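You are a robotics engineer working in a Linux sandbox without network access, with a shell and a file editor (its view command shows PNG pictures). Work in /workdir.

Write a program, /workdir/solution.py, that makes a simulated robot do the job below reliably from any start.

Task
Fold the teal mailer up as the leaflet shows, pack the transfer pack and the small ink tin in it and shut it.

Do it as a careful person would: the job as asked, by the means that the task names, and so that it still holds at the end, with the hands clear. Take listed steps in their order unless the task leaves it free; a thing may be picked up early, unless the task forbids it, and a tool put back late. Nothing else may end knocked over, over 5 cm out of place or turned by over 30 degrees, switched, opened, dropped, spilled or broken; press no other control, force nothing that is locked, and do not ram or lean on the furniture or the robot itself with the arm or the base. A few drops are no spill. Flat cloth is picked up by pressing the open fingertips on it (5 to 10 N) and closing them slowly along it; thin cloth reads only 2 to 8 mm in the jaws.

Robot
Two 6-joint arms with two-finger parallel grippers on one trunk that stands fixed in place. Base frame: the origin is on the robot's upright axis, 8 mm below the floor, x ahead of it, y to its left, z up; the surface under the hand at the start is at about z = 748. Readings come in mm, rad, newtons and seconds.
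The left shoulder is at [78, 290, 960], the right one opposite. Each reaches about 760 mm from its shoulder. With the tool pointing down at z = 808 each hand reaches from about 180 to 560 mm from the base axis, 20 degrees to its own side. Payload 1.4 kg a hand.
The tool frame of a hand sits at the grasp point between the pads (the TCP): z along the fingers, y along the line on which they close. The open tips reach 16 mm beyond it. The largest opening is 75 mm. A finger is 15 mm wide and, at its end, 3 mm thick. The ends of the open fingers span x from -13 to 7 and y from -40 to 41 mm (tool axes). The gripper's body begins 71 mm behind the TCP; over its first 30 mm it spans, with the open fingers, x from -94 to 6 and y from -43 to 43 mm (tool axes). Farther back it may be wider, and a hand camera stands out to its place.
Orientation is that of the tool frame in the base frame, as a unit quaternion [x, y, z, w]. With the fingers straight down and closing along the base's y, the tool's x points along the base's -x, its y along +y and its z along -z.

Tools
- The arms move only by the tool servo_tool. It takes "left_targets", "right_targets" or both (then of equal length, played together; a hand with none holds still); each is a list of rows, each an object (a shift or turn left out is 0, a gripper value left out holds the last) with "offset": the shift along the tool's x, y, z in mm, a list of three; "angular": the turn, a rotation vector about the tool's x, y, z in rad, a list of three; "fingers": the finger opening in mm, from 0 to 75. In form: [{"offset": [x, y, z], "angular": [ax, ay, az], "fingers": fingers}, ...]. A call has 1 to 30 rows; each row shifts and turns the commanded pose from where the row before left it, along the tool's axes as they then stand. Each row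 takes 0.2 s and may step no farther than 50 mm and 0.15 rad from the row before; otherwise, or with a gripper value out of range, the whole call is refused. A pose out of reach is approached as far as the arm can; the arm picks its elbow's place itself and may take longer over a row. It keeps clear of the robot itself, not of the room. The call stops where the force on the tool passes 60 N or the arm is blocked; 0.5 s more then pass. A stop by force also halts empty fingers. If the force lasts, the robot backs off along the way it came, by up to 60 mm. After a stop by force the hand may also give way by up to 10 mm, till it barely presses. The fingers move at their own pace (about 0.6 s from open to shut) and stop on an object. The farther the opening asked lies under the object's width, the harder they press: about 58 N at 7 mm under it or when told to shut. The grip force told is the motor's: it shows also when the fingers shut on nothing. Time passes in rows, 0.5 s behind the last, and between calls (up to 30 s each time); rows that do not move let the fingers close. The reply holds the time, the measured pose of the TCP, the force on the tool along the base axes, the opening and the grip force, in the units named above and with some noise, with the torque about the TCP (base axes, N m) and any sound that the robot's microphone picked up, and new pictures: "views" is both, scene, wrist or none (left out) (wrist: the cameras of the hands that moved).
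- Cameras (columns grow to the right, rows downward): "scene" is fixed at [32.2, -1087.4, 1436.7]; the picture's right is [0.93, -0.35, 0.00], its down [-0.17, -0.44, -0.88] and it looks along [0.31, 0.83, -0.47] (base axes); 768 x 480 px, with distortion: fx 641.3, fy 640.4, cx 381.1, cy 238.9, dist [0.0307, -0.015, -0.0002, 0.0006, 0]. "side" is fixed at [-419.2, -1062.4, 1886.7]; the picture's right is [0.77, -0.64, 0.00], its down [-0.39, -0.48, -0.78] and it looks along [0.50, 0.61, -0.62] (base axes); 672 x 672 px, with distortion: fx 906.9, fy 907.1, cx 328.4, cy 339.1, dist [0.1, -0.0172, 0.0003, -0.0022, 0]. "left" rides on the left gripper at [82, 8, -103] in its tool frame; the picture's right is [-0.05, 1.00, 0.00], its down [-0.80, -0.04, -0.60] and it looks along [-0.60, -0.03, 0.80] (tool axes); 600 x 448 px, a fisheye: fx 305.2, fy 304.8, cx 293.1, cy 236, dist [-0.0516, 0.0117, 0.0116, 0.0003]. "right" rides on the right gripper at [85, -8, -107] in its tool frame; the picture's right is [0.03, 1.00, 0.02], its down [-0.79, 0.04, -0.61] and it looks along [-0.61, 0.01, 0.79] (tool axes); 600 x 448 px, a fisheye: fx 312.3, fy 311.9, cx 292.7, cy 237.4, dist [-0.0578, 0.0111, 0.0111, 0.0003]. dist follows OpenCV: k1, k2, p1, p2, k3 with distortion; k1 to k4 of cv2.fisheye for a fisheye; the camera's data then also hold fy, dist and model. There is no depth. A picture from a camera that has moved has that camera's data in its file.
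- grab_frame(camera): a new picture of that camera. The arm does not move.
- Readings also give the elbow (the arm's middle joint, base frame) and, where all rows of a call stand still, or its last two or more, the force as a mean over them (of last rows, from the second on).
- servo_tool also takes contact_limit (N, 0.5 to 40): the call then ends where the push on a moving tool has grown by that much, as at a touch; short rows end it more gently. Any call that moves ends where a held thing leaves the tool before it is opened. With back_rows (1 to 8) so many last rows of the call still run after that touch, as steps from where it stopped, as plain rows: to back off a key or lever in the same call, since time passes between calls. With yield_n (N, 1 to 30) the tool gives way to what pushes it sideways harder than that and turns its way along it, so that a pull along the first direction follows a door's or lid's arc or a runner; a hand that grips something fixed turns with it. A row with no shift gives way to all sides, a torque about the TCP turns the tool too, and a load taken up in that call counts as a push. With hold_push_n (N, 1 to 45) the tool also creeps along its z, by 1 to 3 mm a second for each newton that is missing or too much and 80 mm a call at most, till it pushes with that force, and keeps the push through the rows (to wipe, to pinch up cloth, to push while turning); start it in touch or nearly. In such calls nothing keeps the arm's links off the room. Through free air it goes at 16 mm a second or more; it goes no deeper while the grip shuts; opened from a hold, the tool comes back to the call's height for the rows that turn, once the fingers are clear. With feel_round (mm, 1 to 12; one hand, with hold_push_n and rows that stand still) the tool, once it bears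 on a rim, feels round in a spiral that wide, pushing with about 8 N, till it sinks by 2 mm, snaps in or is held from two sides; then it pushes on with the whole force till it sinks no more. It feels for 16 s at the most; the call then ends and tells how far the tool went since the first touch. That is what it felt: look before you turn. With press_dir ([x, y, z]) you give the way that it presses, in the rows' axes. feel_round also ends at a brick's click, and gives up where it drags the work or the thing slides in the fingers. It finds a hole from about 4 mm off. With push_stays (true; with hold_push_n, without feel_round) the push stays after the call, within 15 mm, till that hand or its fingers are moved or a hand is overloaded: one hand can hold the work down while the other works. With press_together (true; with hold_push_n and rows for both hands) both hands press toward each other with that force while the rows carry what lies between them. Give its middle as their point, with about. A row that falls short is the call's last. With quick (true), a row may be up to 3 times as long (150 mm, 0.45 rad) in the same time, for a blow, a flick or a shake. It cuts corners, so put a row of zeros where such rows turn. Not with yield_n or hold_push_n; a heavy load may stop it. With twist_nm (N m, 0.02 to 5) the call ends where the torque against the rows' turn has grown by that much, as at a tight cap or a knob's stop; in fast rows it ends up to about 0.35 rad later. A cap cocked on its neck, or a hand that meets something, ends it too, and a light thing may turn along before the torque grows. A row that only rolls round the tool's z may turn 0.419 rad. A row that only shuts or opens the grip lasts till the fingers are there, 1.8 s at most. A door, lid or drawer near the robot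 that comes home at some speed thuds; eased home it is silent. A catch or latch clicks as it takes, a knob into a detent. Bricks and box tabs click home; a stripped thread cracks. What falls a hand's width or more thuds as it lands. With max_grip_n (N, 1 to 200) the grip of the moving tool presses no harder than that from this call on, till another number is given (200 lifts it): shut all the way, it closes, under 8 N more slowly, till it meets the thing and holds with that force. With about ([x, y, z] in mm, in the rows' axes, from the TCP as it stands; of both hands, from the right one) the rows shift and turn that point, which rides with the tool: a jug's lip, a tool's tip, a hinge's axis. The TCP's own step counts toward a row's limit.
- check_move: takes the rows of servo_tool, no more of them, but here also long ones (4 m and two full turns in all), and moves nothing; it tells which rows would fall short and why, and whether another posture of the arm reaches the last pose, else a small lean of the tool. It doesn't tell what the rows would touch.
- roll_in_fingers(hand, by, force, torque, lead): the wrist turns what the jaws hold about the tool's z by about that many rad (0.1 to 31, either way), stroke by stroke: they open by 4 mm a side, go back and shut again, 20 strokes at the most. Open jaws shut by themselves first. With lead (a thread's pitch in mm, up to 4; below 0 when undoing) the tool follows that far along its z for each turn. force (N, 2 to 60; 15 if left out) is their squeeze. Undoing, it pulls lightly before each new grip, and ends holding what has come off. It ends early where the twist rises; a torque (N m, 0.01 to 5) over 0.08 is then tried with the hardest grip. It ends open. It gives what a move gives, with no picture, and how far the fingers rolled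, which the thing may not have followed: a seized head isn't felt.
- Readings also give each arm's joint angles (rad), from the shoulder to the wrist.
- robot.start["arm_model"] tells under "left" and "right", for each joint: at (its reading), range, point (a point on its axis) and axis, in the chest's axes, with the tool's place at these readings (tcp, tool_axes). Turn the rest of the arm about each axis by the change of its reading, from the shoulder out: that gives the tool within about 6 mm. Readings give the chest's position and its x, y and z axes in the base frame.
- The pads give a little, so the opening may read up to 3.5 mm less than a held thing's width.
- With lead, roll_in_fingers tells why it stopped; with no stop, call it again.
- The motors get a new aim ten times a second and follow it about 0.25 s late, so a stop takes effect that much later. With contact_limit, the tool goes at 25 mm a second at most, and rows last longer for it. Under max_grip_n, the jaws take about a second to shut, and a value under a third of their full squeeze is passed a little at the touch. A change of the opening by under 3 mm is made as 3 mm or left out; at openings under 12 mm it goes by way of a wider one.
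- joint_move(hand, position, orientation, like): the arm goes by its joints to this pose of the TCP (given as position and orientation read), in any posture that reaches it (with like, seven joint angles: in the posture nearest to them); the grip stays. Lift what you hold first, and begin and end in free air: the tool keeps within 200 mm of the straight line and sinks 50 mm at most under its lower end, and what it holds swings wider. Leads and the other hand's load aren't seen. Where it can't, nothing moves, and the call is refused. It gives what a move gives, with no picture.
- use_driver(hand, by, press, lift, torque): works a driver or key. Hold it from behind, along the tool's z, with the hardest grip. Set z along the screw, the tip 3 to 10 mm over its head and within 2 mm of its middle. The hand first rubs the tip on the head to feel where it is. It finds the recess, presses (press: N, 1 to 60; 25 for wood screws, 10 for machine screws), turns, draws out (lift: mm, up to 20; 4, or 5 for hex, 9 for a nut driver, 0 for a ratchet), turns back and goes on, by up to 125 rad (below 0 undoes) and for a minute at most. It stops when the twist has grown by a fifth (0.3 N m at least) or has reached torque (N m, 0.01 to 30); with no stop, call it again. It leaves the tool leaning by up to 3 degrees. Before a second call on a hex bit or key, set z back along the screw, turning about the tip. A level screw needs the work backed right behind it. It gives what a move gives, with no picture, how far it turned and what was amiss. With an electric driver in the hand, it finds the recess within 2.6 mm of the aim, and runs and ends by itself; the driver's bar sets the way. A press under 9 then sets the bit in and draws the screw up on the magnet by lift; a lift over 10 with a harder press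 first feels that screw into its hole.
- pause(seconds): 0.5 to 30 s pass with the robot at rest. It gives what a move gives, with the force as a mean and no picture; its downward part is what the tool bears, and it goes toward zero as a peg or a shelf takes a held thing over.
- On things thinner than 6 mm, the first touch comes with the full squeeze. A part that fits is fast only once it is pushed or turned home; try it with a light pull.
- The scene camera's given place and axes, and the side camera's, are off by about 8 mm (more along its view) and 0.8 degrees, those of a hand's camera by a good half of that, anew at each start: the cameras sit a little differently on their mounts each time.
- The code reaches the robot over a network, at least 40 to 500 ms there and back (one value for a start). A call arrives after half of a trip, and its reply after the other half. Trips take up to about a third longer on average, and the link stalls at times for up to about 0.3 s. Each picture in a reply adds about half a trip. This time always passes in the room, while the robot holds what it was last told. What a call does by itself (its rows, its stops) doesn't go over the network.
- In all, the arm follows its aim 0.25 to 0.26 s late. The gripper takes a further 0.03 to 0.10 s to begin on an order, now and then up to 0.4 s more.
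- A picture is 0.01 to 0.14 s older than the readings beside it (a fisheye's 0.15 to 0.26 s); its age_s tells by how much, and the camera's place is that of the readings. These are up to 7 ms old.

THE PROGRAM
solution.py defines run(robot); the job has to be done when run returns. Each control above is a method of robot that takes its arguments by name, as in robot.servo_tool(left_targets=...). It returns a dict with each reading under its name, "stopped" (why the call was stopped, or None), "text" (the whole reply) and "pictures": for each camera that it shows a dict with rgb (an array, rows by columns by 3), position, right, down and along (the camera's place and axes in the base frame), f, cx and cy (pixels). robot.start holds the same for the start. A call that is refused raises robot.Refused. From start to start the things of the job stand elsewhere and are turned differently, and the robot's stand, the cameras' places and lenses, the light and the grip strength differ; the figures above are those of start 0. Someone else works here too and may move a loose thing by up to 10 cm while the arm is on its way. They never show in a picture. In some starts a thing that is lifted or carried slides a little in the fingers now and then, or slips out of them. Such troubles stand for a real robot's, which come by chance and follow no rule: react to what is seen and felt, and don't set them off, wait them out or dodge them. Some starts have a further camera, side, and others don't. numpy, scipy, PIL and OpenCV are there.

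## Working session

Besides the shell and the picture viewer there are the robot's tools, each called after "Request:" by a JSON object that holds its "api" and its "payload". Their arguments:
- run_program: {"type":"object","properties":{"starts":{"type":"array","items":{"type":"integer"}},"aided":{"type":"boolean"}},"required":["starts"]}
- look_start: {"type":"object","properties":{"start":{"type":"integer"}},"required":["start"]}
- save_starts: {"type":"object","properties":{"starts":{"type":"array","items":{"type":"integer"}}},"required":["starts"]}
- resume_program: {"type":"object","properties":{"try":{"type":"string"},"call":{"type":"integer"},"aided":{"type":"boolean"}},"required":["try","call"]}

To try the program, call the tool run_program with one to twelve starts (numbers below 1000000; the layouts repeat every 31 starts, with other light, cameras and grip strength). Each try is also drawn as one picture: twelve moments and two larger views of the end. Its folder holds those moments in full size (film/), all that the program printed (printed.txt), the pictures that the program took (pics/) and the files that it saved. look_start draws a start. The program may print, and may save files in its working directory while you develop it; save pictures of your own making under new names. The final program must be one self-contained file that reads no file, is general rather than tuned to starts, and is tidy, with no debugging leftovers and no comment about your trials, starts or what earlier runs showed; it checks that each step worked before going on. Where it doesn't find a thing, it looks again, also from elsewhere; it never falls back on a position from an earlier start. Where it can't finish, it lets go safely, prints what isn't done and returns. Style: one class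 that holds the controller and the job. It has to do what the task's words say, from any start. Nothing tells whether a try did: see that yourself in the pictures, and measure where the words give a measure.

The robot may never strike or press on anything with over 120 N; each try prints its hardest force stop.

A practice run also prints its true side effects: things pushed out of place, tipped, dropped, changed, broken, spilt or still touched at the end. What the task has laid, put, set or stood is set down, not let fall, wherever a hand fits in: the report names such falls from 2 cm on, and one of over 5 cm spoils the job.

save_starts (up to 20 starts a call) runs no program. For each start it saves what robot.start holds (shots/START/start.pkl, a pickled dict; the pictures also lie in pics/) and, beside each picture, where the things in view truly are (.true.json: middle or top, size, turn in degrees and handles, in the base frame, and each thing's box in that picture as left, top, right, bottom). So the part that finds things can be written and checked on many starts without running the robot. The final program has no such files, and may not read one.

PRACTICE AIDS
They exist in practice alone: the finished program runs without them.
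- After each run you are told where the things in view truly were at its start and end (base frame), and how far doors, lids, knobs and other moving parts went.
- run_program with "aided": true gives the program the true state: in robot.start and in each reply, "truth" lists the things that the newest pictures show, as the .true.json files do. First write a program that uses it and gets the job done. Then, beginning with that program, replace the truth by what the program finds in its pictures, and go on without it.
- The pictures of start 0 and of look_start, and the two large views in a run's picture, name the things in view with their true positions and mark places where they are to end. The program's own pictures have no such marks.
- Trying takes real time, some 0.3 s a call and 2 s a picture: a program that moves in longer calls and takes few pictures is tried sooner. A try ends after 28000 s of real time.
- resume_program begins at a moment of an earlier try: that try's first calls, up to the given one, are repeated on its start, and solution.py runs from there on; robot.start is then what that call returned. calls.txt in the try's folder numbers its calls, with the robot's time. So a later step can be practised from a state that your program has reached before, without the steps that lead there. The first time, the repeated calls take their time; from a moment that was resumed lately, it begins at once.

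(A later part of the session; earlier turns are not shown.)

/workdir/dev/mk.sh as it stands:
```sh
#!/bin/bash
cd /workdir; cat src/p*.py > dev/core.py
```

```bash
cd /workdir && cat src/p21_tracking.py; cat dev/lab.py; cat dev/whole.py
```

```text
# ------------------------------------------------------------------ following the mailer as it is folded

def fold_choices():
    """For each part of the mailer: its creases, and the sets of angles at which it may be found."""
    rolled = np.array([(0, 0, 0), (26, 0, 0), (44, 14, 0), (48, 36, 14), (50, 50, 52), (70, 60, 80), (90, 72, 90), (90, 88, 92)])
    rolling = np.concatenate([np.linspace(a, b, 6, endpoint=False) for a, b in zip(rolled, rolled[1:])] + [rolled[-1:]])
    backs = np.r_[np.mgrid[0:1, 0:91:6, -60:31:6].reshape(3, -1).T, np.mgrid[6:13:6, 24:55:6, -48:1:6].reshape(3, -1).T]
    choices = {"back": (["floor", "back", "lid"], backs), "front": (["front"], np.c_[0:120:3]),
               "lid": (["lid", "tuck"], np.mgrid[-58:91:4, -30:121:10].reshape(2, -1).T)}
    for side in HANDS:
        choices[f"{side} wall"] = ([f"{side} {part}" for part in ("outer", "top", "inner")], rolling)
        for flap, least in (("front ear", -66), ("back ear", 0), ("wing", 0)):
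            choices[f"{side} {flap}"] = ([f"{side} {flap}"], np.c_[least:115:3])
    return choices


FOLD_CHOICES = fold_choices()
PANEL_RIMS = [np.c_[np.linspace(o, np.roll(o, -1, 0), 4, endpoint=False, axis=1).reshape(-1, 2), np.zeros(4 * len(o))]
              for _, _, _, o in PANELS.values()]


def cover(views, floor, angles):
    """How well the model's silhouette covers the teal in the pictures, and nothing else."""
    rims = [apply(t, rim) for t, rim in zip(panel_poses(floor, angles).values(), PANEL_RIMS)]
    total = 0.0
    for view in views:
        evidence = view["evidence"][::2, ::2]
        mask = np.zeros(evidence.shape, np.uint8)
        for corners in np.split((project(view, np.concatenate(rims)) * 8).astype(np.int32), np.cumsum([len(r) for r in rims[:-1]])):
            cv2.fillPoly(mask, [corners], 1, shift=4)
        total += evidence[mask > 0].sum() / 12
    return total


def search_floor(views, floor, angles):
    """The rough place of a mailer that has been pushed."""
    def climb(place):
        best = cover(views, place, angles)
        for step in (40, 40, 40, 20, 20, 20, 10, 10, 10, 5, 5):
            for x, y, yaw in step * np.r_[np.eye(3), -np.eye(3)] * (1, 1, 0.4):
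                other = place @ flat_pose(x, y, 0, yaw)
                score = cover(views, other, angles)
                if score > best:
                    best, place = score, other
        return best, place

    return max((climb(floor @ flat_pose(0, 0, 0, yaw)) for yaw in (0, -40, 40)), key=lambda found: found[0])[1]


def search_fold(views, floor, angles, part):
    """The angles of one part that suit the pictures best; those expected, where the pictures don't tell."""
    creases, choices = FOLD_CHOICES[part]
    numbers = np.flatnonzero(np.isin(EDGE_PANEL, [list(PANELS).index(name) for name in creases]))

    def edges(bent):
        total = 0.0
        for view in views:
            _, _, uv, normal, kind = outline_in(view, panel_poses(floor, bent), numbers)
            total += (np.isfinite(find_edges(view, uv, normal, kind, 2)) - np.where(kind == SHADE_STEP, 0.3, 0.45)).sum()
        return total

    expected = [angles[name] for name in creases]
    options = [{**angles, **dict(zip(creases, choice))} for choice in [expected, *choices]]
    surprise = np.r_[0, 2 + 0.03 * np.abs(choices - expected).max(1)]
    scores = np.array([cover(views, floor, bent) for bent in options]) - surprise
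    likely = [k for k in np.argsort(-scores)[:50] if scores[k] > scores.max() - 18]
    return options[max(likely, key=lambda k: scores[k] + edges(options[k]))]


def track(views, floor, angles, parts):
    """Finds the mailer's place and folds in pictures, from where it should be. The named parts may be anywhere."""
    def fitted(place, bent, reaches):
        loose = {name: 2.5 for name, angle in bent.items() if abs(angle) > 4}
        return fit_mailer(views, place, bent, (6, 6, 1e-3, 3), loose, reaches=reaches)

    def searched(place, bent, named):
        fit = fitted(place, bent, (12, 7, 4, 2))
        place = fit["floor"] if fit["share"] > 0.45 else place
        for part, (creases, _) in FOLD_CHOICES.items():
            if part in named or (len(views) > 1 and any(fit["hits"][name] < 0.5 * fit["due"][name] - 2 for name in creases)):
                bent = search_fold(views, place, bent, part)
        return fitted(place, bent, (8, 5, 3, 2, 2))

    best = searched(floor, angles, parts)
    for _ in range(2):
        if best["share"] < 0.75:
            floor = search_floor(views, floor, angles)
            other = searched(floor, angles, parts)
            best, angles = max(best, other, key=lambda fit: fit["count"] * fit["share"]), other["angles"]
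    return best
import os,pickle,time,glob,traceback
os.system('/workdir/dev/mk.sh')
from core import *
np.set_printoptions(suppress=True,linewidth=200,precision=1)
NAMES={'back':'back wall','front':'front wall','lid':'lid','tuck':'tuck flap'}; SH={'back':'B','front':'F','lid':'lid','tuck':'tuck'}
for sd in HANDS:
    for n,t,k in(('back ear','back ear','be'),('front ear','front ear','fe'),('outer','outer wall','o'),('top','wall top','t'),('inner','inner wall','i'),('wing','lid wing','w')):
        NAMES[f'{sd} {n}']=f'{sd} {t}'; SH[f'{sd} {n}']=sd[0].upper()+k
KEYS=set(pickle.load(open('/workdir/shots/8/start.pkl','rb')))|{'truth','stopped','text','pictures'}
class Spy:
    def __init__(s,robot,lab): s._r=robot; s.lab=lab; s.start=robot.start; s.Refused=robot.Refused
    def __getattr__(s,n):
        f=getattr(s._r,n)
        def g(**k):
            s.lab.calls+=1; r=f(**k)
            if r.get('pictures'): s.rgb=list(r['pictures'].values())[0]['rgb']
            if 'truth' in r and r.get('pictures'): s.lab.truth.update({t['name']:{**t,'call':s.lab.calls} for t in r['truth']})
            for key in r:
                if key not in KEYS and not any(w in key for w in('joints allow','mean force','taken')): s.lab.log('   KEY',key,r[key])
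            return r
        return g
class Lab(MailerJob):
    def __init__(s,robot,resume=None):
        s.logf=open('log.txt','w'); s.shots=[]; s.calls=0; s.truth={}; s.t0=time.time()
        if resume:
            s.__dict__.update(pickle.load(open(glob.glob(f'/workdir/runs/{resume}.pkl')[0],'rb'))); s.robot=Spy(robot,s); s.views=[]; s.failures=(RuntimeError,robot.Refused); s.things=getattr(s,'things',{}); s.done=getattr(s,'done',set()); s.target=getattr(s,'target',flat_pose(390,0,s.floor[2,3],-90)); s.droop=getattr(s,'droop',{h:np.zeros(6) for h in HANDS})
            s.goal={h:g._replace(push=g.push*np.ones(3)) for h,g in s.goal.items()}
        else: super().__init__(Spy(robot,s))
    def log(s,*a): print(*a,file=s.logf,flush=True)
    def save(s,name,say=1):
        pickle.dump({k:v for k,v in s.__dict__.items() if k not in('robot','logf','shots','t0','auto','show','nmove','zoom','views','failures')},open(name+'.pkl','wb')); say and s.log('SAVED',name,'call',s.calls,'clock',s.reply['clock'],'real',round(time.time()-s.t0))
    clicks=0; last={}; auto=None; zoom=0; show=(); nmove=0
    def move(s,*a,**k):
        try: super().move(*a,**k)
        finally:
            if s.auto:
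                f=[f for f in traceback.extract_stack() if f.name not in('move','go')][-1]; s.nmove+=1
                s.peek(f'{s.nmove} {f.name}',s.auto,show=s.show=='all' or s.nmove in s.show)
    def own(s,h): return apply(inv(s.floor),s.tip(h)[:3,3])*[SIDE[h],1,1]
    def true_floor(s):
        m=s.truth['teal mailer']; return flat_pose(*m['centre'],m['yaw'])
    def anchor(s): s.world=s.floor@inv(s.true_floor())
    def cheat(s):
        z=s.floor[2,3]; s.floor=s.world@s.true_floor(); s.floor[2,3]=z
        s.angles.update({k:s.truth['teal mailer '+n]['now'] for k,n in NAMES.items() if 'teal mailer '+n in s.truth})
    def shot(s,im,tag):
        im=cv2.resize(im,(480,360),interpolation=cv2.INTER_AREA); cv2.putText(im,tag,(5,20),0,.6,(0,0,255),2); s.shots.append(im)
        S=s.shots+[s.shots[0]*0]*(-len(s.shots)%4); cv2.imwrite('m.png',np.vstack([np.hstack(S[i:i+4]) for i in range(0,len(S),4)]))
    def peek(s,tag,cams=('scene',),show=True):
        T={}
        for c in cams:
            r=s.robot.grab_frame(camera=c); T.update({t['name']:t for t in r.get('truth',[])}); p=r['pictures'][c]; im=p['rgb'][...,::-1]
            if c in('scene','side'):
                u=project(p,apply(s.floor,[0,30,80]),camera_pose(p)); w=520*p['f']/np.linalg.norm(s.floor[:3,3]-p['position'])
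                im=cv2.warpAffine(im,np.array([[w/480,0,u[0]-w/2],[0,w/480,u[1]-w*3/8]]),(480,360),flags=cv2.INTER_CUBIC|cv2.WARP_INVERSE_MAP)
            elif s.zoom:
                u=project(p,apply(s.read_pose(c),[0,0,0]),camera_pose(p)); w=s.zoom
                im=cv2.warpAffine(im,np.array([[w/480,0,u[0]-w/2],[0,w/480,u[1]-w*3/8]]),(480,360),flags=cv2.INTER_CUBIC|cv2.WARP_INVERSE_MAP)
            if show: s.shot(im,tag)
        a=' '.join(f"{SH[k]}={T['teal mailer '+n]['now']:.0f}" for k,n in NAMES.items() if 'teal mailer '+n in T and abs(T['teal mailer '+n]['now']-s.last.get(k,0))>1.6 and not s.last.update({k:T['teal mailer '+n]['now']}))
        m=T.get('teal mailer'); mm=''
        if m and hasattr(s,'world'):
            d=inv(s.floor)@s.world@s.true_floor(); mm=f"box{d[:3,3].round().astype(int)} yaw{yaw_of(d):.0f} tilt{m['tilt']}"
        s.log(tag,'|',a,'|',mm,*[f"{h[0]}{s.own(h).round().astype(int)} e{(s.floor[:3,:3].T@(s.tip(h)-s.goal[h].pose)[:3,3]*[SIDE[h],1,1]).round().astype(int)} f{(s.floor[:3,:3].T@s.reply[h+'_contact_force']*[SIDE[h],1,1]).round().astype(int)} w{s.width(h):.0f} g{s.reply[h+'_grasp_force']:.0f}" for h in HANDS if s.own(h)[2]<280])
def on(name,p,**a):
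    A=dict.fromkeys(PANELS,0.); A.update({k.replace('_',' '):v for k,v in a.items()}); return apply(panel_poses(np.eye(4),A)[name],p)
def traced(name,after=None):
    f=getattr(Lab,name)
    if f.__name__=='g': return
    def g(s,*a,**k):
        try: return f(s,*a,**k)
        finally: after(s,name,*a)
    setattr(Lab,name,g)
def place_log(s,name,*a):
    m=s.truth['teal mailer']
    s.log(name,*[x[:,:2].astype(int).tolist() if isinstance(x,np.ndarray) else x for x in a[:1]],'est',s.floor[:3,3].round(),round(yaw_of(s.floor)),'true',np.array(m['centre']),m['yaw'],*[f"{n[-4:]}{t.centre[:2].round()}{(t.centre-s.truth[n]['centre'])[:2].round()}" for n,t in s.things.items() if n in s.truth and name!='slide'])
def _view(s,name):
    v=MailerJob.view(s,name); tag=[f.name for f in traceback.extract_stack() if f.name not in('_view','g','sight','<listcomp>')][-1]
    pickle.dump(dict({k:x for k,x in v.items() if k not in('rgb','chroma','teal','clear')},clear=cv2.imencode('.png',v['clear'].astype(np.uint8))[1],truth=dict(s.truth),floor=s.floor,angles=dict(s.angles),world=getattr(s,'world',None),tag=tag,tip=s.tip(name),png=cv2.imencode('.png',s.robot.rgb)[1]),open(f'v{s.calls:03d}_{name}.pkl','wb')); return v
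Lab.view=_view
def load_views(run,tag=None):
    out=[]
    for k,f in enumerate(sorted(glob.glob(f'/workdir/runs/{run}/v[0-9]*.pkl'))):
        d=pickle.load(open(f,'rb')); a,b=os.path.split(f)
        if tag and d['tag'] not in tag: continue
        rgb=cv2.imdecode(d['png'],1) if 'png' in d else cv2.imread([p for p in sorted(glob.glob(f'{a}/pics/*.png')) if '/000' not in p][k])[...,::-1]
        v=make_view({**d,'rgb':rgb},d['pose']); out.append({**d,**v,'clear':cv2.imdecode(d['clear'],0).astype(np.float32),'evidence':v['evidence']*cv2.imdecode(d['clear'],0),'file':a.split('/')[-1]+' '+b[1:-4]})
    return out
def montage(ims,cols,f='a'):
    ims=ims+[ims[0]*0]*(-len(ims)%cols); cv2.imwrite(f'/workdir/v/{f}.png',np.vstack([np.hstack(ims[i:i+cols]) for i in range(0,len(ims),cols)]))
def guarded(f):
    def run(robot):
        try: f(robot)
        except Exception as e: print(repr(e)[:300],repr(e.__context__ or "")[:150],[(x.name,x.lineno) for x in traceback.extract_tb(e.__traceback__) if x.name not in('g','go','move','mv','p2')][1:],file=sys.stdout if hasattr(robot,'lab') else open('err.txt','w'))
    return run
import sys
def truth_line(s):
    a=' '.join(f"{SH[k]}={s.truth['teal mailer '+n]['now']:.0f}" for k,n in NAMES.items() if 'teal mailer '+n in s.truth and abs(s.truth['teal mailer '+n]['now']-s.last.get(k,0))>2.6 and not s.last.update({k:s.truth['teal mailer '+n]['now']}))
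    d=inv(s.floor)@s.world@s.true_floor(); return f"{a} | box{d[:2,3].round().astype(int)} yaw{yaw_of(d):.0f} "
def cheat_measure(s,views,*a,**k):
    s.log([f.name for f in traceback.extract_stack() if f.name not in('look','cheat_measure','g')][-1],s.calls,truth_line(s)); s.cheat(); s.save(f'c{s.calls}',0)

def _measure(s,hands,parts):
    tag=[f.name for f in traceback.extract_stack() if f.name not in('look','_measure','g')][-1]
    try: MailerJob.measure(s,hands,parts)
    except RuntimeError: tag+=' LOST'; raise
    finally:
        if s.truth:
            if not hasattr(s,'world'): s.anchor()
            e=' '.join(f"{SH[k]}{s.angles[k]-s.truth['teal mailer '+n]['now']:+.0f}" for k,n in NAMES.items() if 'teal mailer '+n in s.truth and s.truth['teal mailer '+n].get('call',0)>=s.calls-1 and abs(s.angles[k]-s.truth['teal mailer '+n]['now'])>5)
            s.log(tag,s.calls,truth_line(s),e and 'ERR '+e,f"{s.fit['share']:.2f}" if s.fit['share']<.8 else '')
        else:
            s.log(tag,s.calls,' '.join(f"{SH[k]}={s.angles[k]:.0f}" for k in NAMES if abs(s.angles[k]-s.last.get(k,0))>4 and not s.last.update({k:s.angles[k]})),f"{s.fit['share']:.2f}" if s.fit['share']<.8 else '')
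        s.save(f'c{s.calls}',0)
Lab.measure=_measure
import core
def _track(*a): Lab.fit=track(*a); return Lab.fit
core.track=_track
def draw_fit(v,floor,angles,cam=None):
    im=np.clip(v['rgb'][...,::-1]*1.25,0,255).astype(np.uint8).copy(); v={**v,'pose':v['pose'] if cam is None else cam}
    n,l,uv,nm,kind=outline_in(v,panel_poses(floor,angles)); off=find_edges(v,uv,nm,kind,2)
    for p,o,k in zip(uv,off,kind): cv2.circle(im,(int(p[0]),int(p[1])),1,(0,255,0) if np.isfinite(o) else (0,0,255) if k!=SHADE_STEP else (255,0,255),-1)
    cv2.putText(im,v['file'],(5,20),0,.5,(0,0,255),1); return im
def true_state(v):
    m=v['truth']['teal mailer']; F=v['world']@flat_pose(*m['centre'],m['yaw']); F[2,3]=v['floor'][2,3]
    return F,{**v['angles'],**{k:v['truth']['teal mailer '+n]['now'] for k,n in NAMES.items() if 'teal mailer '+n in v['truth']}}

def _attempt(s,parts,step,*a):
    s.log('>>',step.__name__,*[x for x in a if isinstance(x,str)]); MailerJob.attempt(s,parts,step,*a)
    if step.__name__=='put_in': s.log('filled',s.filled(),*[apply(inv(s.true_floor()),s.truth[n]['centre']).round() for n in(PACK,TIN) if n in s.truth])
def _recover(s,e):
    s.log('TROUBLE',s.calls,str(e)[:150],[f'{x.name}:{x.lineno}' for x in traceback.extract_tb(e.__traceback__) if x.name not in('g','go','move','mv','p2','attempt')]); MailerJob.recover(s,e)
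Lab.attempt=_attempt; Lab.recover=_recover
def stepwise(name):
    """split the moves made directly by a method into one move a stance"""
    go=MailerJob.go
    def g(s,hand,*st,**k):
        if sys._getframe(1).f_code.co_name!=name: return go(s,hand,*st,**k)
        for x in st: go(s,hand,x,**k)
    Lab.go=g
import sys; sys.path.insert(0,'/workdir/dev')
from lab import *
@guarded
def run(robot):
    Lab(robot).run()
```

```bash
cd /workdir && cat src/p20_vision.py
```

```text
# ------------------------------------------------------------------ pictures

AGAINST_ROOM, CUT_EDGE, SHADE_STEP = range(3)         # how a panel's edge shows
GRID_CORNER, CELL = np.array([0.0, -850.0]), 6.0      # the grid in which the table is charted


def camera_pose(picture):
    u, _, vt = np.linalg.svd(np.array([picture["right"], picture["down"], picture["along"]], float).T)
    return pose(u @ vt, picture["position"])


def project(view, points, camera=None):
    c = apply(inv(view["pose"] if camera is None else camera), points)
    d = view["dist"]
    if view["model"] == "fisheye":
        r = np.maximum(np.hypot(c[..., 0], c[..., 1]), 1e-9)
        angle = np.arctan2(r, c[..., 2])
        a2 = np.minimum(angle, 1.4) ** 2
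        scale = angle * (1 + a2 * (d[0] + a2 * (d[1] + a2 * (d[2] + a2 * d[3])))) / r
        x, y = c[..., 0] * scale, c[..., 1] * scale
    else:
        z = np.maximum(c[..., 2], 1.0)
        a, b = c[..., 0] / z, c[..., 1] / z
        r2 = np.minimum(a * a + b * b, 1.5)
        k = 1 + r2 * (d[0] + r2 * (d[1] + r2 * d[4]))
        x = a * k + 2 * d[2] * a * b + d[3] * (r2 + 2 * a * a)
        y = b * k + d[2] * (r2 + 2 * b * b) + 2 * d[3] * a * b
    return np.clip(np.stack([view["f"] * x + view["cx"], view["fy"] * y + view["cy"]], -1), -1e4, 1e4)


def sample(image, uv):
    """Values of an image at an array of pixel positions; zero outside it."""
    grid = uv.astype(np.float32).reshape(len(uv), -1, 2)
    return cv2.remap(image, grid[..., 0], grid[..., 1], cv2.INTER_LINEAR).reshape(uv.shape[:-1] + image.shape[2:])


def make_view(picture, camera, hulls=(), balls=()):
    """A picture ready for measuring: its colours, its tealness, and where the robot doesn't hide it."""
    view = {k: picture[k] for k in ("f", "fy", "cx", "cy", "dist", "model")}
    rgb = cv2.GaussianBlur(picture["rgb"].astype(np.float32), (0, 0), 0.7)
    chroma = rgb[..., 1] + rgb[..., 2] - 2 * rgb[..., 0]
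    view.update(pose=camera, rgb=rgb, chroma=chroma, teal=chroma / (rgb.sum(-1) + 20))
    clear = np.zeros(rgb.shape[:2], np.uint8)
    clear[3:-3, 3:-3] = 1
    if view["model"] == "fisheye":
        rows, columns = np.indices(clear.shape)
        clear[np.hypot(columns - view["cx"], rows - view["cy"]) > 1.02 * view["f"]] = 0
    for hull in hulls:
        dense = np.concatenate([(s * hull[:, None] + (1 - s) * hull[None]).reshape(-1, 3) for s in (0.25, 0.5)])
        cv2.fillConvexPoly(clear, cv2.convexHull(project(view, dense).astype(np.int32)), 0)
    for *centre, radius in balls:
        ahead = apply(inv(camera), centre)
        if ahead[2] > 0:
            u, v = project(view, centre)
            cv2.circle(clear, (int(u), int(v)), int(view["f"] * np.arcsin(min(1, radius / np.linalg.norm(ahead)))), 0, -1)
    view["clear"] = cv2.erode(clear, np.ones((11, 11), np.uint8)).astype(np.float32)
    view["evidence"] = view["clear"] * np.where(view["teal"] > 0.24, 1, np.where(rgb.sum(-1) > 230, -1, -0.4)).astype(np.float32)
    return view


def outline_in(view, poses, numbers=np.arange(len(EDGE_PANEL))):
    """The edge samples that should show: numbers, points in the blank, pixels, normals, and how each shows."""
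    eye = view["pose"][:3, 3]
    t = np.array(list(poses.values()))[EDGE_PANEL[numbers]]
    back = eye - np.einsum("nij,nj->ni", t[:, :3, :3], EDGE_POINT[numbers]) - t[:, :3, 3]
    distance, facing = np.linalg.norm(back, axis=1), (unit(back) * t[:, :3, 2]).sum(1)
    local = EDGE_POINT[numbers] + np.sign(facing)[:, None] * HALF_CARD * UP
    points = np.einsum("nij,nj->ni", t[:, :3, :3], local) + t[:, :3, 3]
    out = np.einsum("nij,nj->ni", t[:, :3, :3], EDGE_OUT[numbers])
    along = np.cross(t[:, :3, 2], out)
    aside = unit(np.cross(along, points - eye))
    aside *= (np.sign((aside * out).sum(1)) * distance / view["f"])[:, None]
    probes = np.r_[points - 2.5 * aside, points + 0.7 * aside, points + 3 * aside + 2 * unit(aside)]
    within, *beyond = (card_depth(poses, eye, probes).reshape(3, -1) - 1) * distance
    kind = np.where(np.min(beyond, 0) == np.inf, AGAINST_ROOM, np.where((unit(back) * out).sum(1) > 0.25, CUT_EDGE, SHADE_STEP))
    shown = (np.abs(facing) > 0.12) & (np.min(beyond, 0) > 12) & (np.abs(within) < np.where(kind == AGAINST_ROOM, np.inf, 14))
    uv = project(view, points)
    tangent = project(view, points + along) - uv
    normal = unit(np.c_[tangent[:, 1], -tangent[:, 0]])
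    normal *= np.sign(((project(view, points + aside) - uv) * normal).sum(1))[:, None]
    shown &= sample(view["clear"], uv) > 0.99
    return numbers[shown], local[shown], uv[shown], normal[shown], kind[shown]


def find_edges(view, uv, normal, kind, reach):
    """Along each normal, the offset in pixels to where a panel's teal ends; NaN where it doesn't."""
    if not len(uv):
        return np.zeros(0)
    s, kind = np.arange(-reach - 3, reach + 3.01, 0.5), kind[:, None]
    grid = uv[:, None] + s[None, :, None] * normal[:, None]
    teal, chroma, clear = (sample(view[k], grid) for k in ("teal", "chroma", "clear"))
    drop = chroma[:, 5:-7] - chroma[:, 7:-5]
    drop = np.where(kind == SHADE_STEP, np.abs(drop), drop)
    ends = np.where(kind == AGAINST_ROOM, teal[:, 12:] < 0.45 * teal[:, :-12],
                    (drop > 3 + 0.08 * chroma[:, 6:-6]) & (np.abs(s[6:-6]) <= 5))
    score = drop * ends * (teal[:, :-12] > 0.2) * (clear[:, 12:] > 0.99) * (1 - 0.5 * np.abs(s[6:-6]) / reach)
    rows, k = np.arange(len(uv)), np.clip(score.argmax(1), 1, drop.shape[1] - 2)
    a, b, c = drop[rows, k - 1], drop[rows, k], drop[rows, k + 1]
    offset = s[k + 6] + 0.25 * np.clip((a - c) / np.minimum(a - 2 * b + c, -1e-3), -2, 2)
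    return np.where(score[rows, k] > 3, offset, np.nan)


def fit_mailer(views, floor, angles, spread, loose=None, slack=(0.35, 1.6), reaches=(12, 8, 5, 3, 2)):
    """Pulls the model's outline onto the pictures' edges.

    spread: how far the floor may be off (x, y, z, yaw); loose: the same for creases, by name;
    slack: the same for each camera (degrees, mm).
    """
    loose = loose or {}
    own = 4 + len(loose)
    sigma = np.r_[spread, list(loose.values()), np.tile([slack[0] * DEG] * 3 + [slack[1]] * 3 + [0.3], len(views))]

    def state(z):
        x = z * sigma
        bent = {**angles, **{name: angles[name] + a for name, a in zip(loose, x[4:own])}}
        rest = x[own:].reshape(-1, 7)
        return floor @ flat_pose(*x[:4]), bent, [v["pose"] @ twist(r) for v, r in zip(views, rest)], rest[:, 6]

    def misses(z, found):
        where, bent, cameras, bleed = state(z)
        poses = np.array(list(panel_poses(where, bent).values()))
        parts = []
        for view, camera, b, (numbers, local, target, normal) in zip(views, cameras, bleed, found):
            t = poses[EDGE_PANEL[numbers]]
            points = np.einsum("nij,nj->ni", t[:, :3, :3], local) + t[:, :3, 3]
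            parts.append(((project(view, points, camera) - target) * normal).sum(1) + b)
        return np.concatenate(parts)

    z, eye = np.zeros(len(sigma)), np.eye(len(sigma))
    for reach in reaches:
        where, bent, cameras, _ = state(z)
        poses, found, expected = panel_poses(where, bent), [], []
        for view, camera in zip(views, cameras):
            numbers, local, uv, normal, kind = outline_in({**view, "pose": camera}, poses)
            offset = find_edges(view, uv, normal, kind, reach)
            ok = np.isfinite(offset)
            found.append((numbers[ok], local[ok], uv[ok] + offset[ok, None] * normal[ok], normal[ok]))
            expected.append(numbers[ok | (kind != SHADE_STEP)])
        scale = max(0.7, reach / 4)
        for _ in range(3):
            r = misses(z, found)
            j = np.array([(misses(z + 1e-3 * e, found) - r) / 1e-3 for e in eye]).T
            step = np.zeros(len(z))
            for _ in range(4):
                w = 1 / (scale ** 2 + (r + j @ step) ** 2) / 2
                information = j.T @ (j * w[:, None]) + eye
                step = -np.linalg.solve(information, j.T @ (w * r) + z)
            z = z + step
    where, bent, cameras, _ = state(z)
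    matched = np.concatenate([f[0] for f in found])[np.abs(misses(z, found)) < 1.6]
    hits, due = (np.bincount(EDGE_PANEL[n], minlength=len(PANELS)) for n in (matched, np.concatenate(expected)))
    covariance = np.linalg.inv(information) * np.outer(sigma, sigma)
    return {"floor": where, "angles": bent, "cameras": cameras, "covariance": covariance,
            "hits": dict(zip(PANELS, hits)), "due": dict(zip(PANELS, due)),
            "count": hits.sum(), "share": hits.sum() / max(due.sum(), 1)}


def table_grid(z, cell):
    """Points of the table's plane in front of the robot, rows along x and columns along y."""
    x, y = np.meshgrid(np.arange(0, 1100, cell), np.arange(0, 1600, cell), indexing="ij")
    return np.stack([x + GRID_CORNER[0], y + GRID_CORNER[1], np.full(x.shape, z)], -1)


def search_blank(view, z):
    """The flat blank's best rough place in a picture, and how much of it is seen there (0 to 1)."""
    grid, half = table_grid(z, CELL), 54
    evidence = np.pad(sample(view["evidence"], project(view, grid)), half)
    best = (0.0, None)
    for yaw in range(0, 360, 4):
        shape = np.zeros((2 * half + 1,) * 2, np.float32)
        for _, _, _, outline in PANELS.values():
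            corners = outline @ rot([0, 0, yaw * DEG])[:2, :2].T / CELL + half
            cv2.fillConvexPoly(shape, np.round(corners[:, ::-1] * 16).astype(np.int32), 1.0, shift=4)
        _, score, _, (column, row) = cv2.minMaxLoc(cv2.matchTemplate(evidence, shape / shape.sum(), cv2.TM_CCORR))
        if score > best[0]:
            best = (score, flat_pose(*grid[row, column], yaw))
    return best[::-1]


def sight_blank(view, floor, rough):
    """The camera's pose in the flat blank's frame, with a weight matrix; None if the blank doesn't fit."""
    fit = fit_mailer([view], floor, dict.fromkeys(PANELS, 0.0), [1e-3] * 4, slack=(4, 25),
                     reaches=(30, 22, 14, 8, 5, 3, 2, 2) if rough else (16, 10, 5, 3, 2, 2))
    if fit["count"] < 70 or fit["share"] < 0.65:
        return None
    covariance = fit["covariance"][4:10, 4:10] + np.diag([(0.15 * DEG) ** 2] * 3 + [0.7 ** 2] * 3)
    return inv(floor) @ fit["cameras"][0], np.linalg.cholesky(np.linalg.inv(covariance)).T


# ------------------------------------------------------------------ the table and the things on it

Thing = namedtuple("Thing", "centre yaw length width")
PACK, TIN = "transfer pack", "small ink tin"
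THING_HEIGHT = 18.0
THING_SIZES = {PACK: ((84, 124), (43, 69), (0.85, 1.01)), TIN: ((41, 68), (40, 65), (0.68, 0.89))}  # length, width, fill


def on_plane(view, uv, z):
    """Where the rays through a fisheye's pixels meet a level plane."""
    xy = (uv - (view["cx"], view["cy"])) / (view["f"], view["fy"])
    angles = np.linspace(0, 1.4, 100)
    angle = np.interp(np.linalg.norm(xy, axis=1), angles * np.polyval([*view["dist"][::-1], 1], angles ** 2), angles)
    rays = np.c_[unit(xy) * np.sin(angle)[:, None], np.cos(angle)] @ view["pose"][:3, :3].T
    return view["pose"][:3, 3] + rays * (z - view["pose"][2, 3]) / np.minimum(rays[:, 2:], -0.05)


def off_table_colour(view, z):
    """How each pixel's two hues and its brightness differ from the bare table's; the table stays within 1."""
    def terms(uv):
        u, v = np.moveaxis((uv - (view["cx"], view["cy"])) / view["f"], -1, 0)
        return np.stack([np.full(u.shape, 5.0), u, v, u * u, u * v, v * v], -1)

    red, green, blue = np.moveaxis(np.log(view["rgb"] + 8), -1, 0)
    colour = np.dstack([(red - green) / 0.06, (green - blue) / 0.09, green / 1.8])
    grid = table_grid(z, 10.0).reshape(-1, 3)
    grid = grid[(np.abs(grid[:, 0] - 480) < 220) & (np.abs(grid[:, 1]) < 650) & (unit(view["pose"][:3, 3] - grid)[:, 2] > 0.4)]
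    uv = project(view, grid)
    uv = uv[(sample(view["clear"], uv) > 0.99) & (sample(view["teal"], uv) < 0.1)]
    if len(uv) < 30:
        return np.zeros(colour.shape)
    seen, a, shading = sample(colour, uv), terms(uv), np.zeros((6, 3))
    few = seen[::1 + len(seen) // 300]
    usual = few[(np.linalg.norm(few[:, None] - few, axis=2) < 0.5).sum(1).argmax()]
    for _ in range(4):
        near = np.linalg.norm(seen - usual - a @ shading, axis=1) < 0.8
        shading = np.linalg.solve(a[near].T @ a[near] + 2 * np.eye(6), a[near].T @ (seen[near] - usual))
    off = colour - usual - terms(np.dstack(np.indices(red.shape)[::-1])) @ shading
    off[..., :2] /= 1 - 1.8 * np.clip(off[..., 2:], -0.6, 0)    # shadows have a hue of their own
    return off


def disc(size):
    return cv2.getStructuringElement(cv2.MORPH_ELLIPSE, (size, size))


def things_in(view, z):
    """The pack and the tin, where they show whole in a hand's picture, lying at a height."""
    odd = (np.linalg.norm(off_table_colour(view, z), axis=2) > 1.05) & (view["teal"] < 0.17)
    odd = cv2.morphologyEx(odd.astype(np.uint8), cv2.MORPH_OPEN, disc(3))
    contours = cv2.findContours(cv2.morphologyEx(odd, cv2.MORPH_CLOSE, disc(5)), cv2.RETR_LIST, cv2.CHAIN_APPROX_NONE)[0]
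    for contour in contours:
        if cv2.contourArea(on_plane(view, contour[:, 0], z)[:, :2].astype(np.float32)) < 14000:
            cv2.drawContours(odd, [contour], 0, 1, -1)
    count, labels, stats, _ = cv2.connectedComponentsWithStats(cv2.morphologyEx(odd, cv2.MORPH_OPEN, disc(9)))
    found = {}
    for label in np.flatnonzero((stats[:, 4] > 250) & (stats[:, 4] < 45000)):
        uv = cv2.findContours((labels == label).astype(np.uint8), cv2.RETR_EXTERNAL, cv2.CHAIN_APPROX_NONE)[0][0][:, 0]
        foot, top = (cv2.convexHull(on_plane(view, uv, z + h)[:, :2].astype(np.float32)) for h in (2, THING_HEIGHT))
        area, outline = cv2.intersectConvexConvex(foot, top)
        if area < 900 or sample(view["clear"], uv).mean() < 0.9:
            continue
        centre, sides, yaw = cv2.minAreaRect(outline)
        for name, limits in THING_SIZES.items():
            if all(low < x < high for x, (low, high) in zip((max(sides), min(sides), area / np.prod(sides)), limits)):
                found.setdefault(name, []).append(Thing(np.r_[centre, z], yaw + 90 * (sides[1] > sides[0]), max(sides), min(sides)))
    return found


def draw_blank(floors):
    """The cells of the table's grid that the flat blank covers at any of some places."""
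    grid = table_grid(0, CELL)
    cells = np.zeros(grid.shape[:2], np.uint8)
    for floor in floors:
        for _, _, _, outline in PANELS.values():
            corners = (outline @ floor[:2, :2].T + floor[:2, 3] - grid[0, 0, :2]) / CELL
            cv2.fillConvexPoly(cells, np.round(corners[:, ::-1] * 16).astype(np.int32), 1, shift=4)
    return cells > 0


def distance_from(cells):
    """Each cell's distance from a region of the grid; below zero inside it."""
    outside, inside = (cv2.distanceTransform(c.astype(np.uint8), cv2.DIST_L2, cv2.DIST_MASK_PRECISE) for c in (~cells, cells))
    return np.float32(CELL) * np.where(cells, 0.5 - inside, outside - 0.5)


def look_up(chart, points):
    cells = (np.asarray(points)[..., 1::-1] - GRID_CORNER[::-1]) / CELL
    return sample(chart, cells.reshape(-1, *cells.shape[-2:])).reshape(cells.shape[:-1])


def chart_table(views, floor, things):
    """Two charts of the table: how far each cell is from its edge, and from whatever else stands on it."""
    grid = table_grid(floor[2, 3] - HALF_CARD, CELL)
    votes = np.zeros(grid.shape[:2])
    for view in views:
        uv, steep = project(view, grid), unit(view["pose"][:3, 3] - grid)[..., 2]
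        bare = sample(np.linalg.norm(off_table_colour(view, grid[0, 0, 2]), axis=2).astype(np.float32), uv) < 1.05
        votes += np.where(bare, 1.0, -0.7) * (sample(view["clear"], uv) > 0.99) * steep ** 2
    bare = cv2.morphologyEx((votes > 0).astype(np.uint8), cv2.MORPH_CLOSE, disc(5))
    loose = distance_from(draw_blank([floor])) < 14
    for thing in things:
        loose |= np.linalg.norm(grid - thing.centre, axis=2) < thing.length / 2 + 35
    labels = cv2.connectedComponents(cv2.morphologyEx(bare | loose, cv2.MORPH_OPEN, disc(9)))[1]
    free = labels == np.median(labels[loose])
    top = cv2.fillConvexPoly(np.zeros_like(bare), cv2.convexHull(cv2.findNonZero(bare * (free & ~loose))), 1) > 0
    behind_edge = distance_from(~np.maximum.accumulate(top, axis=0)) > 70
    return distance_from(~top), distance_from(behind_edge & ~free)
```

```bash
cd /workdir && cat dev/dry.py dev/ed.py L S; cat solution.py
```

```text
"""dry run of solution.py on a perfect robot without physics: reach, row limits, arm clearance, names"""
import sys,runpy,symtable,builtins,os
os.makedirs('/tmp/dry',exist_ok=True); os.chdir('/tmp/dry')
import lab
from lab import *
def names(t,G):
    for sy in t.get_symbols():
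        if t.get_name()!='top' and sy.is_global() and sy.is_referenced() and sy.get_name() not in G and not hasattr(builtins,sy.get_name()): print('UNDEFINED',sy.get_name(),'in',t.get_name())
    for c in t.get_children(): names(c,G)
names(symtable.symtable(open('/workdir/dev/core.py').read(),'c','exec'),vars(lab))
class Fake:
    Refused=ValueError
    start=pickle.load(open('/workdir/shots/8/start.pkl','rb'))
    def servo_tool(s,**k):
        for h in HANDS:
            for r in k.get(h+'_targets',[]):
                if np.linalg.norm(r.get('offset',0))>50 or np.linalg.norm(r.get('angular',0))>.15: print('ROW TOO LONG',h,r)
        return s.pause()
    def pause(s,**k):
        L=s.lab; r=dict(L.reply); r['stopped']=None
        for h in HANDS:
            T=forward(L.chain[h],L.aimed[h])[0]@inv(TIP); r[h+'_position']=T[:3,3]; r[h+'_orientation']=Rotation.from_matrix(T[:3,:3]).as_quat()
            r[h+'_joint angles']=np.insert(L.aimed[h],2,0); r[h+'_gripper_width']=max(2*any(f.name in('pinch','lift_front','raise_back','fold_side','bring_back') for f in traceback.extract_stack()),L.goal[h].opening); r['heard']='click, click'; r[h+'_grasp_force']=3
        return r
    joint_move=pause
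    def grab_frame(s,camera): return s.start
BN=['fore']*7+['wrist']+['rail']*6+['body']*3+['cam']*3
F=Fake(); init=Lab.__init__
def i2(s,*a,**k): init(s,*a,**k); sight(s,'left'); F.lab=s; s.card=(6,); s.worst=999; s.dry=True; s.warn=''
Lab.__init__=i2; plan=Lab.plan
def p2(s,h,st,slack):
    q=s.aimed[h]
    for x in st:
        q2,miss=s.solve(h,x.pose,q)
        if miss>slack: print('UNREACH',h,apply(inv(s.floor),x.pose[:3,3]),np.round(inverse(s.chain[h],x.pose,q)[0],2).tolist()); break
        q=q2; t,pp,ax=forward(s.chain[h],q); A=arm_balls(s.chain[h],q+np.cross(ax,t[:3,3]-pp)@x.push/STIFFNESS)
        if ((A[:,0]-A[:,3]<155)&(A[:,2]-A[:,3]<842)).any(): s.warn='SHELF'
        if (arm_balls(s.chain[h],q)@[0,0,1,-1]<s.floor[2,3]+5).any(): s.warn='TABLE'
        A0=arm_balls(s.chain[h],inverse(s.chain[h],x.pose,q)[0])
        for n,t in panel_poses(s.floor,s.angles).items():
            p=apply(inv(t),A0[:,:3]); ol=PANELS[n][3].astype(np.float32)
            d=np.hypot([max(0,-cv2.pointPolygonTest(ol,(float(a),float(b)),True)) for a,b in p[:,:2]],p[:,2])-1.5-A0[:,3]
            if d.min()<s.card[0]: s.card=(round(d.min()),h,BN[d.argmin()],n)
        s.balls[h].append((A,A0))
    return plan(s,h,st,slack)
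Lab.plan=p2
seen=set()
def print(*a):
    if str(a) not in seen: seen.add(str(a)); builtins.print(*a)
def pk(s,tag,*a,**k):
    if s.worst<25: print(tag,'arms',round(s.worst),*s.pair)
    if s.warn: print(tag,s.warn)
    if len(s.card)>1: print(tag,'card',*s.card)
    s.card=(6,); s.worst=999; s.warn=''
def mv(s,*a,**k):
    s.balls={h:[[arm_balls(s.chain[h],inverse(s.chain[h],p,s.aimed[h])[0]) for p in(s.command[h],s.goal[h].pose)]] for h in HANDS}
    MailerJob.move(s,*a,**k)
    for i in range(1,max(map(len,s.balls.values()))):
      for m in 0,1:
        A,B=(b[min(i,len(b)-1)][m] for b in s.balls.values()); D=np.linalg.norm(A[:,None,:3]-B[None,:,:3],axis=2)-A[:,None,3]-B[None,:,3]
        if D.min()<s.worst: s.worst=D.min(); s.pair=[BN[i] for i in np.unravel_index(D.argmin(),D.shape)]+['true']*m
    f=[f for f in traceback.extract_stack() if f.name not in('mv','go','g','run','_run_code','_run_module_code','run_path','<module>','<lambda>','attempt','_attempt','work')]; pk(s,'>'.join(x.name for x in f)+f':{traceback.extract_stack()[-2].lineno if not f else f[-1].lineno}')
Lab.move=mv; Lab.peek=pk; Lab.cheat=lambda s:None

import json,core
def layout(n):
    T={}
    for f in glob.glob(f'/workdir/shots/{n}/pics/*.true.json'): T.update({t['name']:t for t in json.load(open(f))['things']})
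    return T
def sight(s,h,anew=False):
    if s.floor is None: s.truth=T; s.floor=s.true_floor(); s.world=np.eye(4)
    s.sightings.append((h,)); return True
def spot(s,v):
    if not hasattr(s,'mem'): s.mem={n:Thing(np.r_[T[n]['centre'][:2],s.table()],T[n]['yaw'],*T[n]['size'][:2]) for n in(PACK,TIN)}
    s.mem.update(s.things); s.things.update(s.mem)
def chart(v,M,th):
    x=table_grid(0,CELL)[...,0].astype(np.float32); c=float((M@MIDDLE)[0,3]); return x-(c-205),max(c+280,700)-x
Lab.sight=sight; Lab.spot=spot; Lab.view=lambda s,h:None; core.chart_table=chart; Lab.check_held=lambda *a:None; Lab.measure=lambda *a,**k:None; import itertools; cnt=itertools.count(); Lab.filled=lambda s:1000*next(cnt)
for n in ([] if 'n' in sys.argv else range(31) if 'all' in sys.argv else sys.argv[1:] or [8]):
    T=layout(n); builtins.print(n,end=' '); runpy.run_path('/workdir/solution.py')['run'](F)
print('dry done')
import glob
def sub(old,new,count=1):
    hits=[p for p in glob.glob('/workdir/src/p*.py')+['/workdir/dev/lab.py'] if old in open(p).read()]
    assert len(hits)==1,(hits,old[:60]); t=open(hits[0]).read(); assert count==0 or t.count(old)==count,(t.count(old),old[:60]); open(hits[0],'w').write(t.replace(old,new))
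def method(new):
    """replace a function or method of the same name"""
    import re
    new=new.strip('\n')+'\n'; head=re.match(r'( *)def (\w+)\(',new); ind=head[1]
    pat=re.compile(r'^'+ind+r'def '+head[2]+r'\(.*?\n(?=\n+ {0,%d}\S|\Z)'%len(ind),re.S|re.M)
    hits=[p for p in glob.glob('/workdir/src/p*.py') if pat.search(open(p).read())]; assert len(hits)==1,(hits,head[2])
    t=open(hits[0]).read(); open(hits[0],'w').write(pat.sub(lambda m:new,t,1))
#!/bin/bash
rm -f /workdir/v/m.png; for d in $(ls -d /workdir/runs/* | sort | tail -${1:-1}); do echo ${d##*/}; sed -E 's/ tilt0//; s/ w0 g[0-9]+//g; s/ g-?0\b//g; s/ [A-Za-z]+=-?1\b//g; s/\[ +/[/g; s/ +/ /g; s/ yaw-?0 / /; s/([0-9])\.([] ])/\1\2/g' $d/log.txt; tail -5 $d/printed.txt; cat $d/err.txt 2>/dev/null; cp $d/m.png /workdir/v/m.png 2>/dev/null; done
#!/usr/bin/env python3
"""compact step log of the last n runs"""
import sys,glob,re,os
a=sys.argv[1] if len(sys.argv)>1 else '1'
for d in (sorted(glob.glob('/workdir/runs/*'))[-int(a):] if a.isdigit() and len(a)<3 else sorted(glob.glob('/workdir/runs/'+a))):
    out=[]
    for l in open(d+'/log.txt'):
        l=re.sub(r' +',' ',l.strip()); l=re.sub(r'\[ ','[',l); l=re.sub(r' yaw-?[01]\b','',l); l=re.sub(r'\| box\[-?[0-3] -?[0-3]\]','',l); l=re.sub(r'(\d)\.([] ])',r'\1\2',l)
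        l=re.sub(r'^(attempt|hold|fold_side|raise_front|tuck_in) ','@',l).replace('KEY heard ','').replace('; the commanded pose is now the measured one','').replace('the held thing ','').replace(' hand)',')')
        l=re.sub(r' +',' ',l).strip()
        if re.fullmatch(r'@\d+',l) and len(sys.argv)<3: continue
        out.append(l)
    print('##',d.split('/')[-1],' '.join(out)); print(*open(d+'/printed.txt').readlines()[-1:],open(d+'/err.txt').read() if os.path.exists(d+'/err.txt') else '')
import sys; sys.path.insert(0,'/workdir/dev')
from lab import *
def trial(s,hand,grab,tilt,lean,y=196):
    def at(angle, out=0, rise=0, inward=0, down=0):
        point = placed('right wing',(146.5,y,0),{'right wing':angle}) + (out, 0, rise - 1.2)
        return s.stance(hand, point, rot([0, tilt * DEG, 0]) @ aim(-90, lean, -90), 60, -1, (-inward * grab / 6, 0, -down))
    s.travel(hand, at(0, 4, 30))
    s.go(hand, at(0, 4, 3), at(0, 4, down=2), step=10)
    s.braced(hand, [*[at(0, inward=f, down=2) for f in (2, 4, 6)], at(0, inward=6, down=1), at(12,inward=6), at(24,inward=6,down=-1)])
    if not hasattr(s,'dry'):
        s.robot.grab_frame(camera=hand); s.log(grab,tilt,lean,'->',s.truth[f'teal mailer {hand} lid wing']['now'],'g',s.reply[hand+'_grasp_force'],s.own(hand).round(),truth_line(s).split('|')[1]); s.cheat()
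    s.braced(hand,[at(10),at(10,8,5)])
@guarded
def run(robot):
    R,L='right','left'
    s=Lab(robot,'075_start12/c97')
    for g in 6,9,12:
        for tilt in 3,7,12: trial(s,L,g,tilt,30)
```

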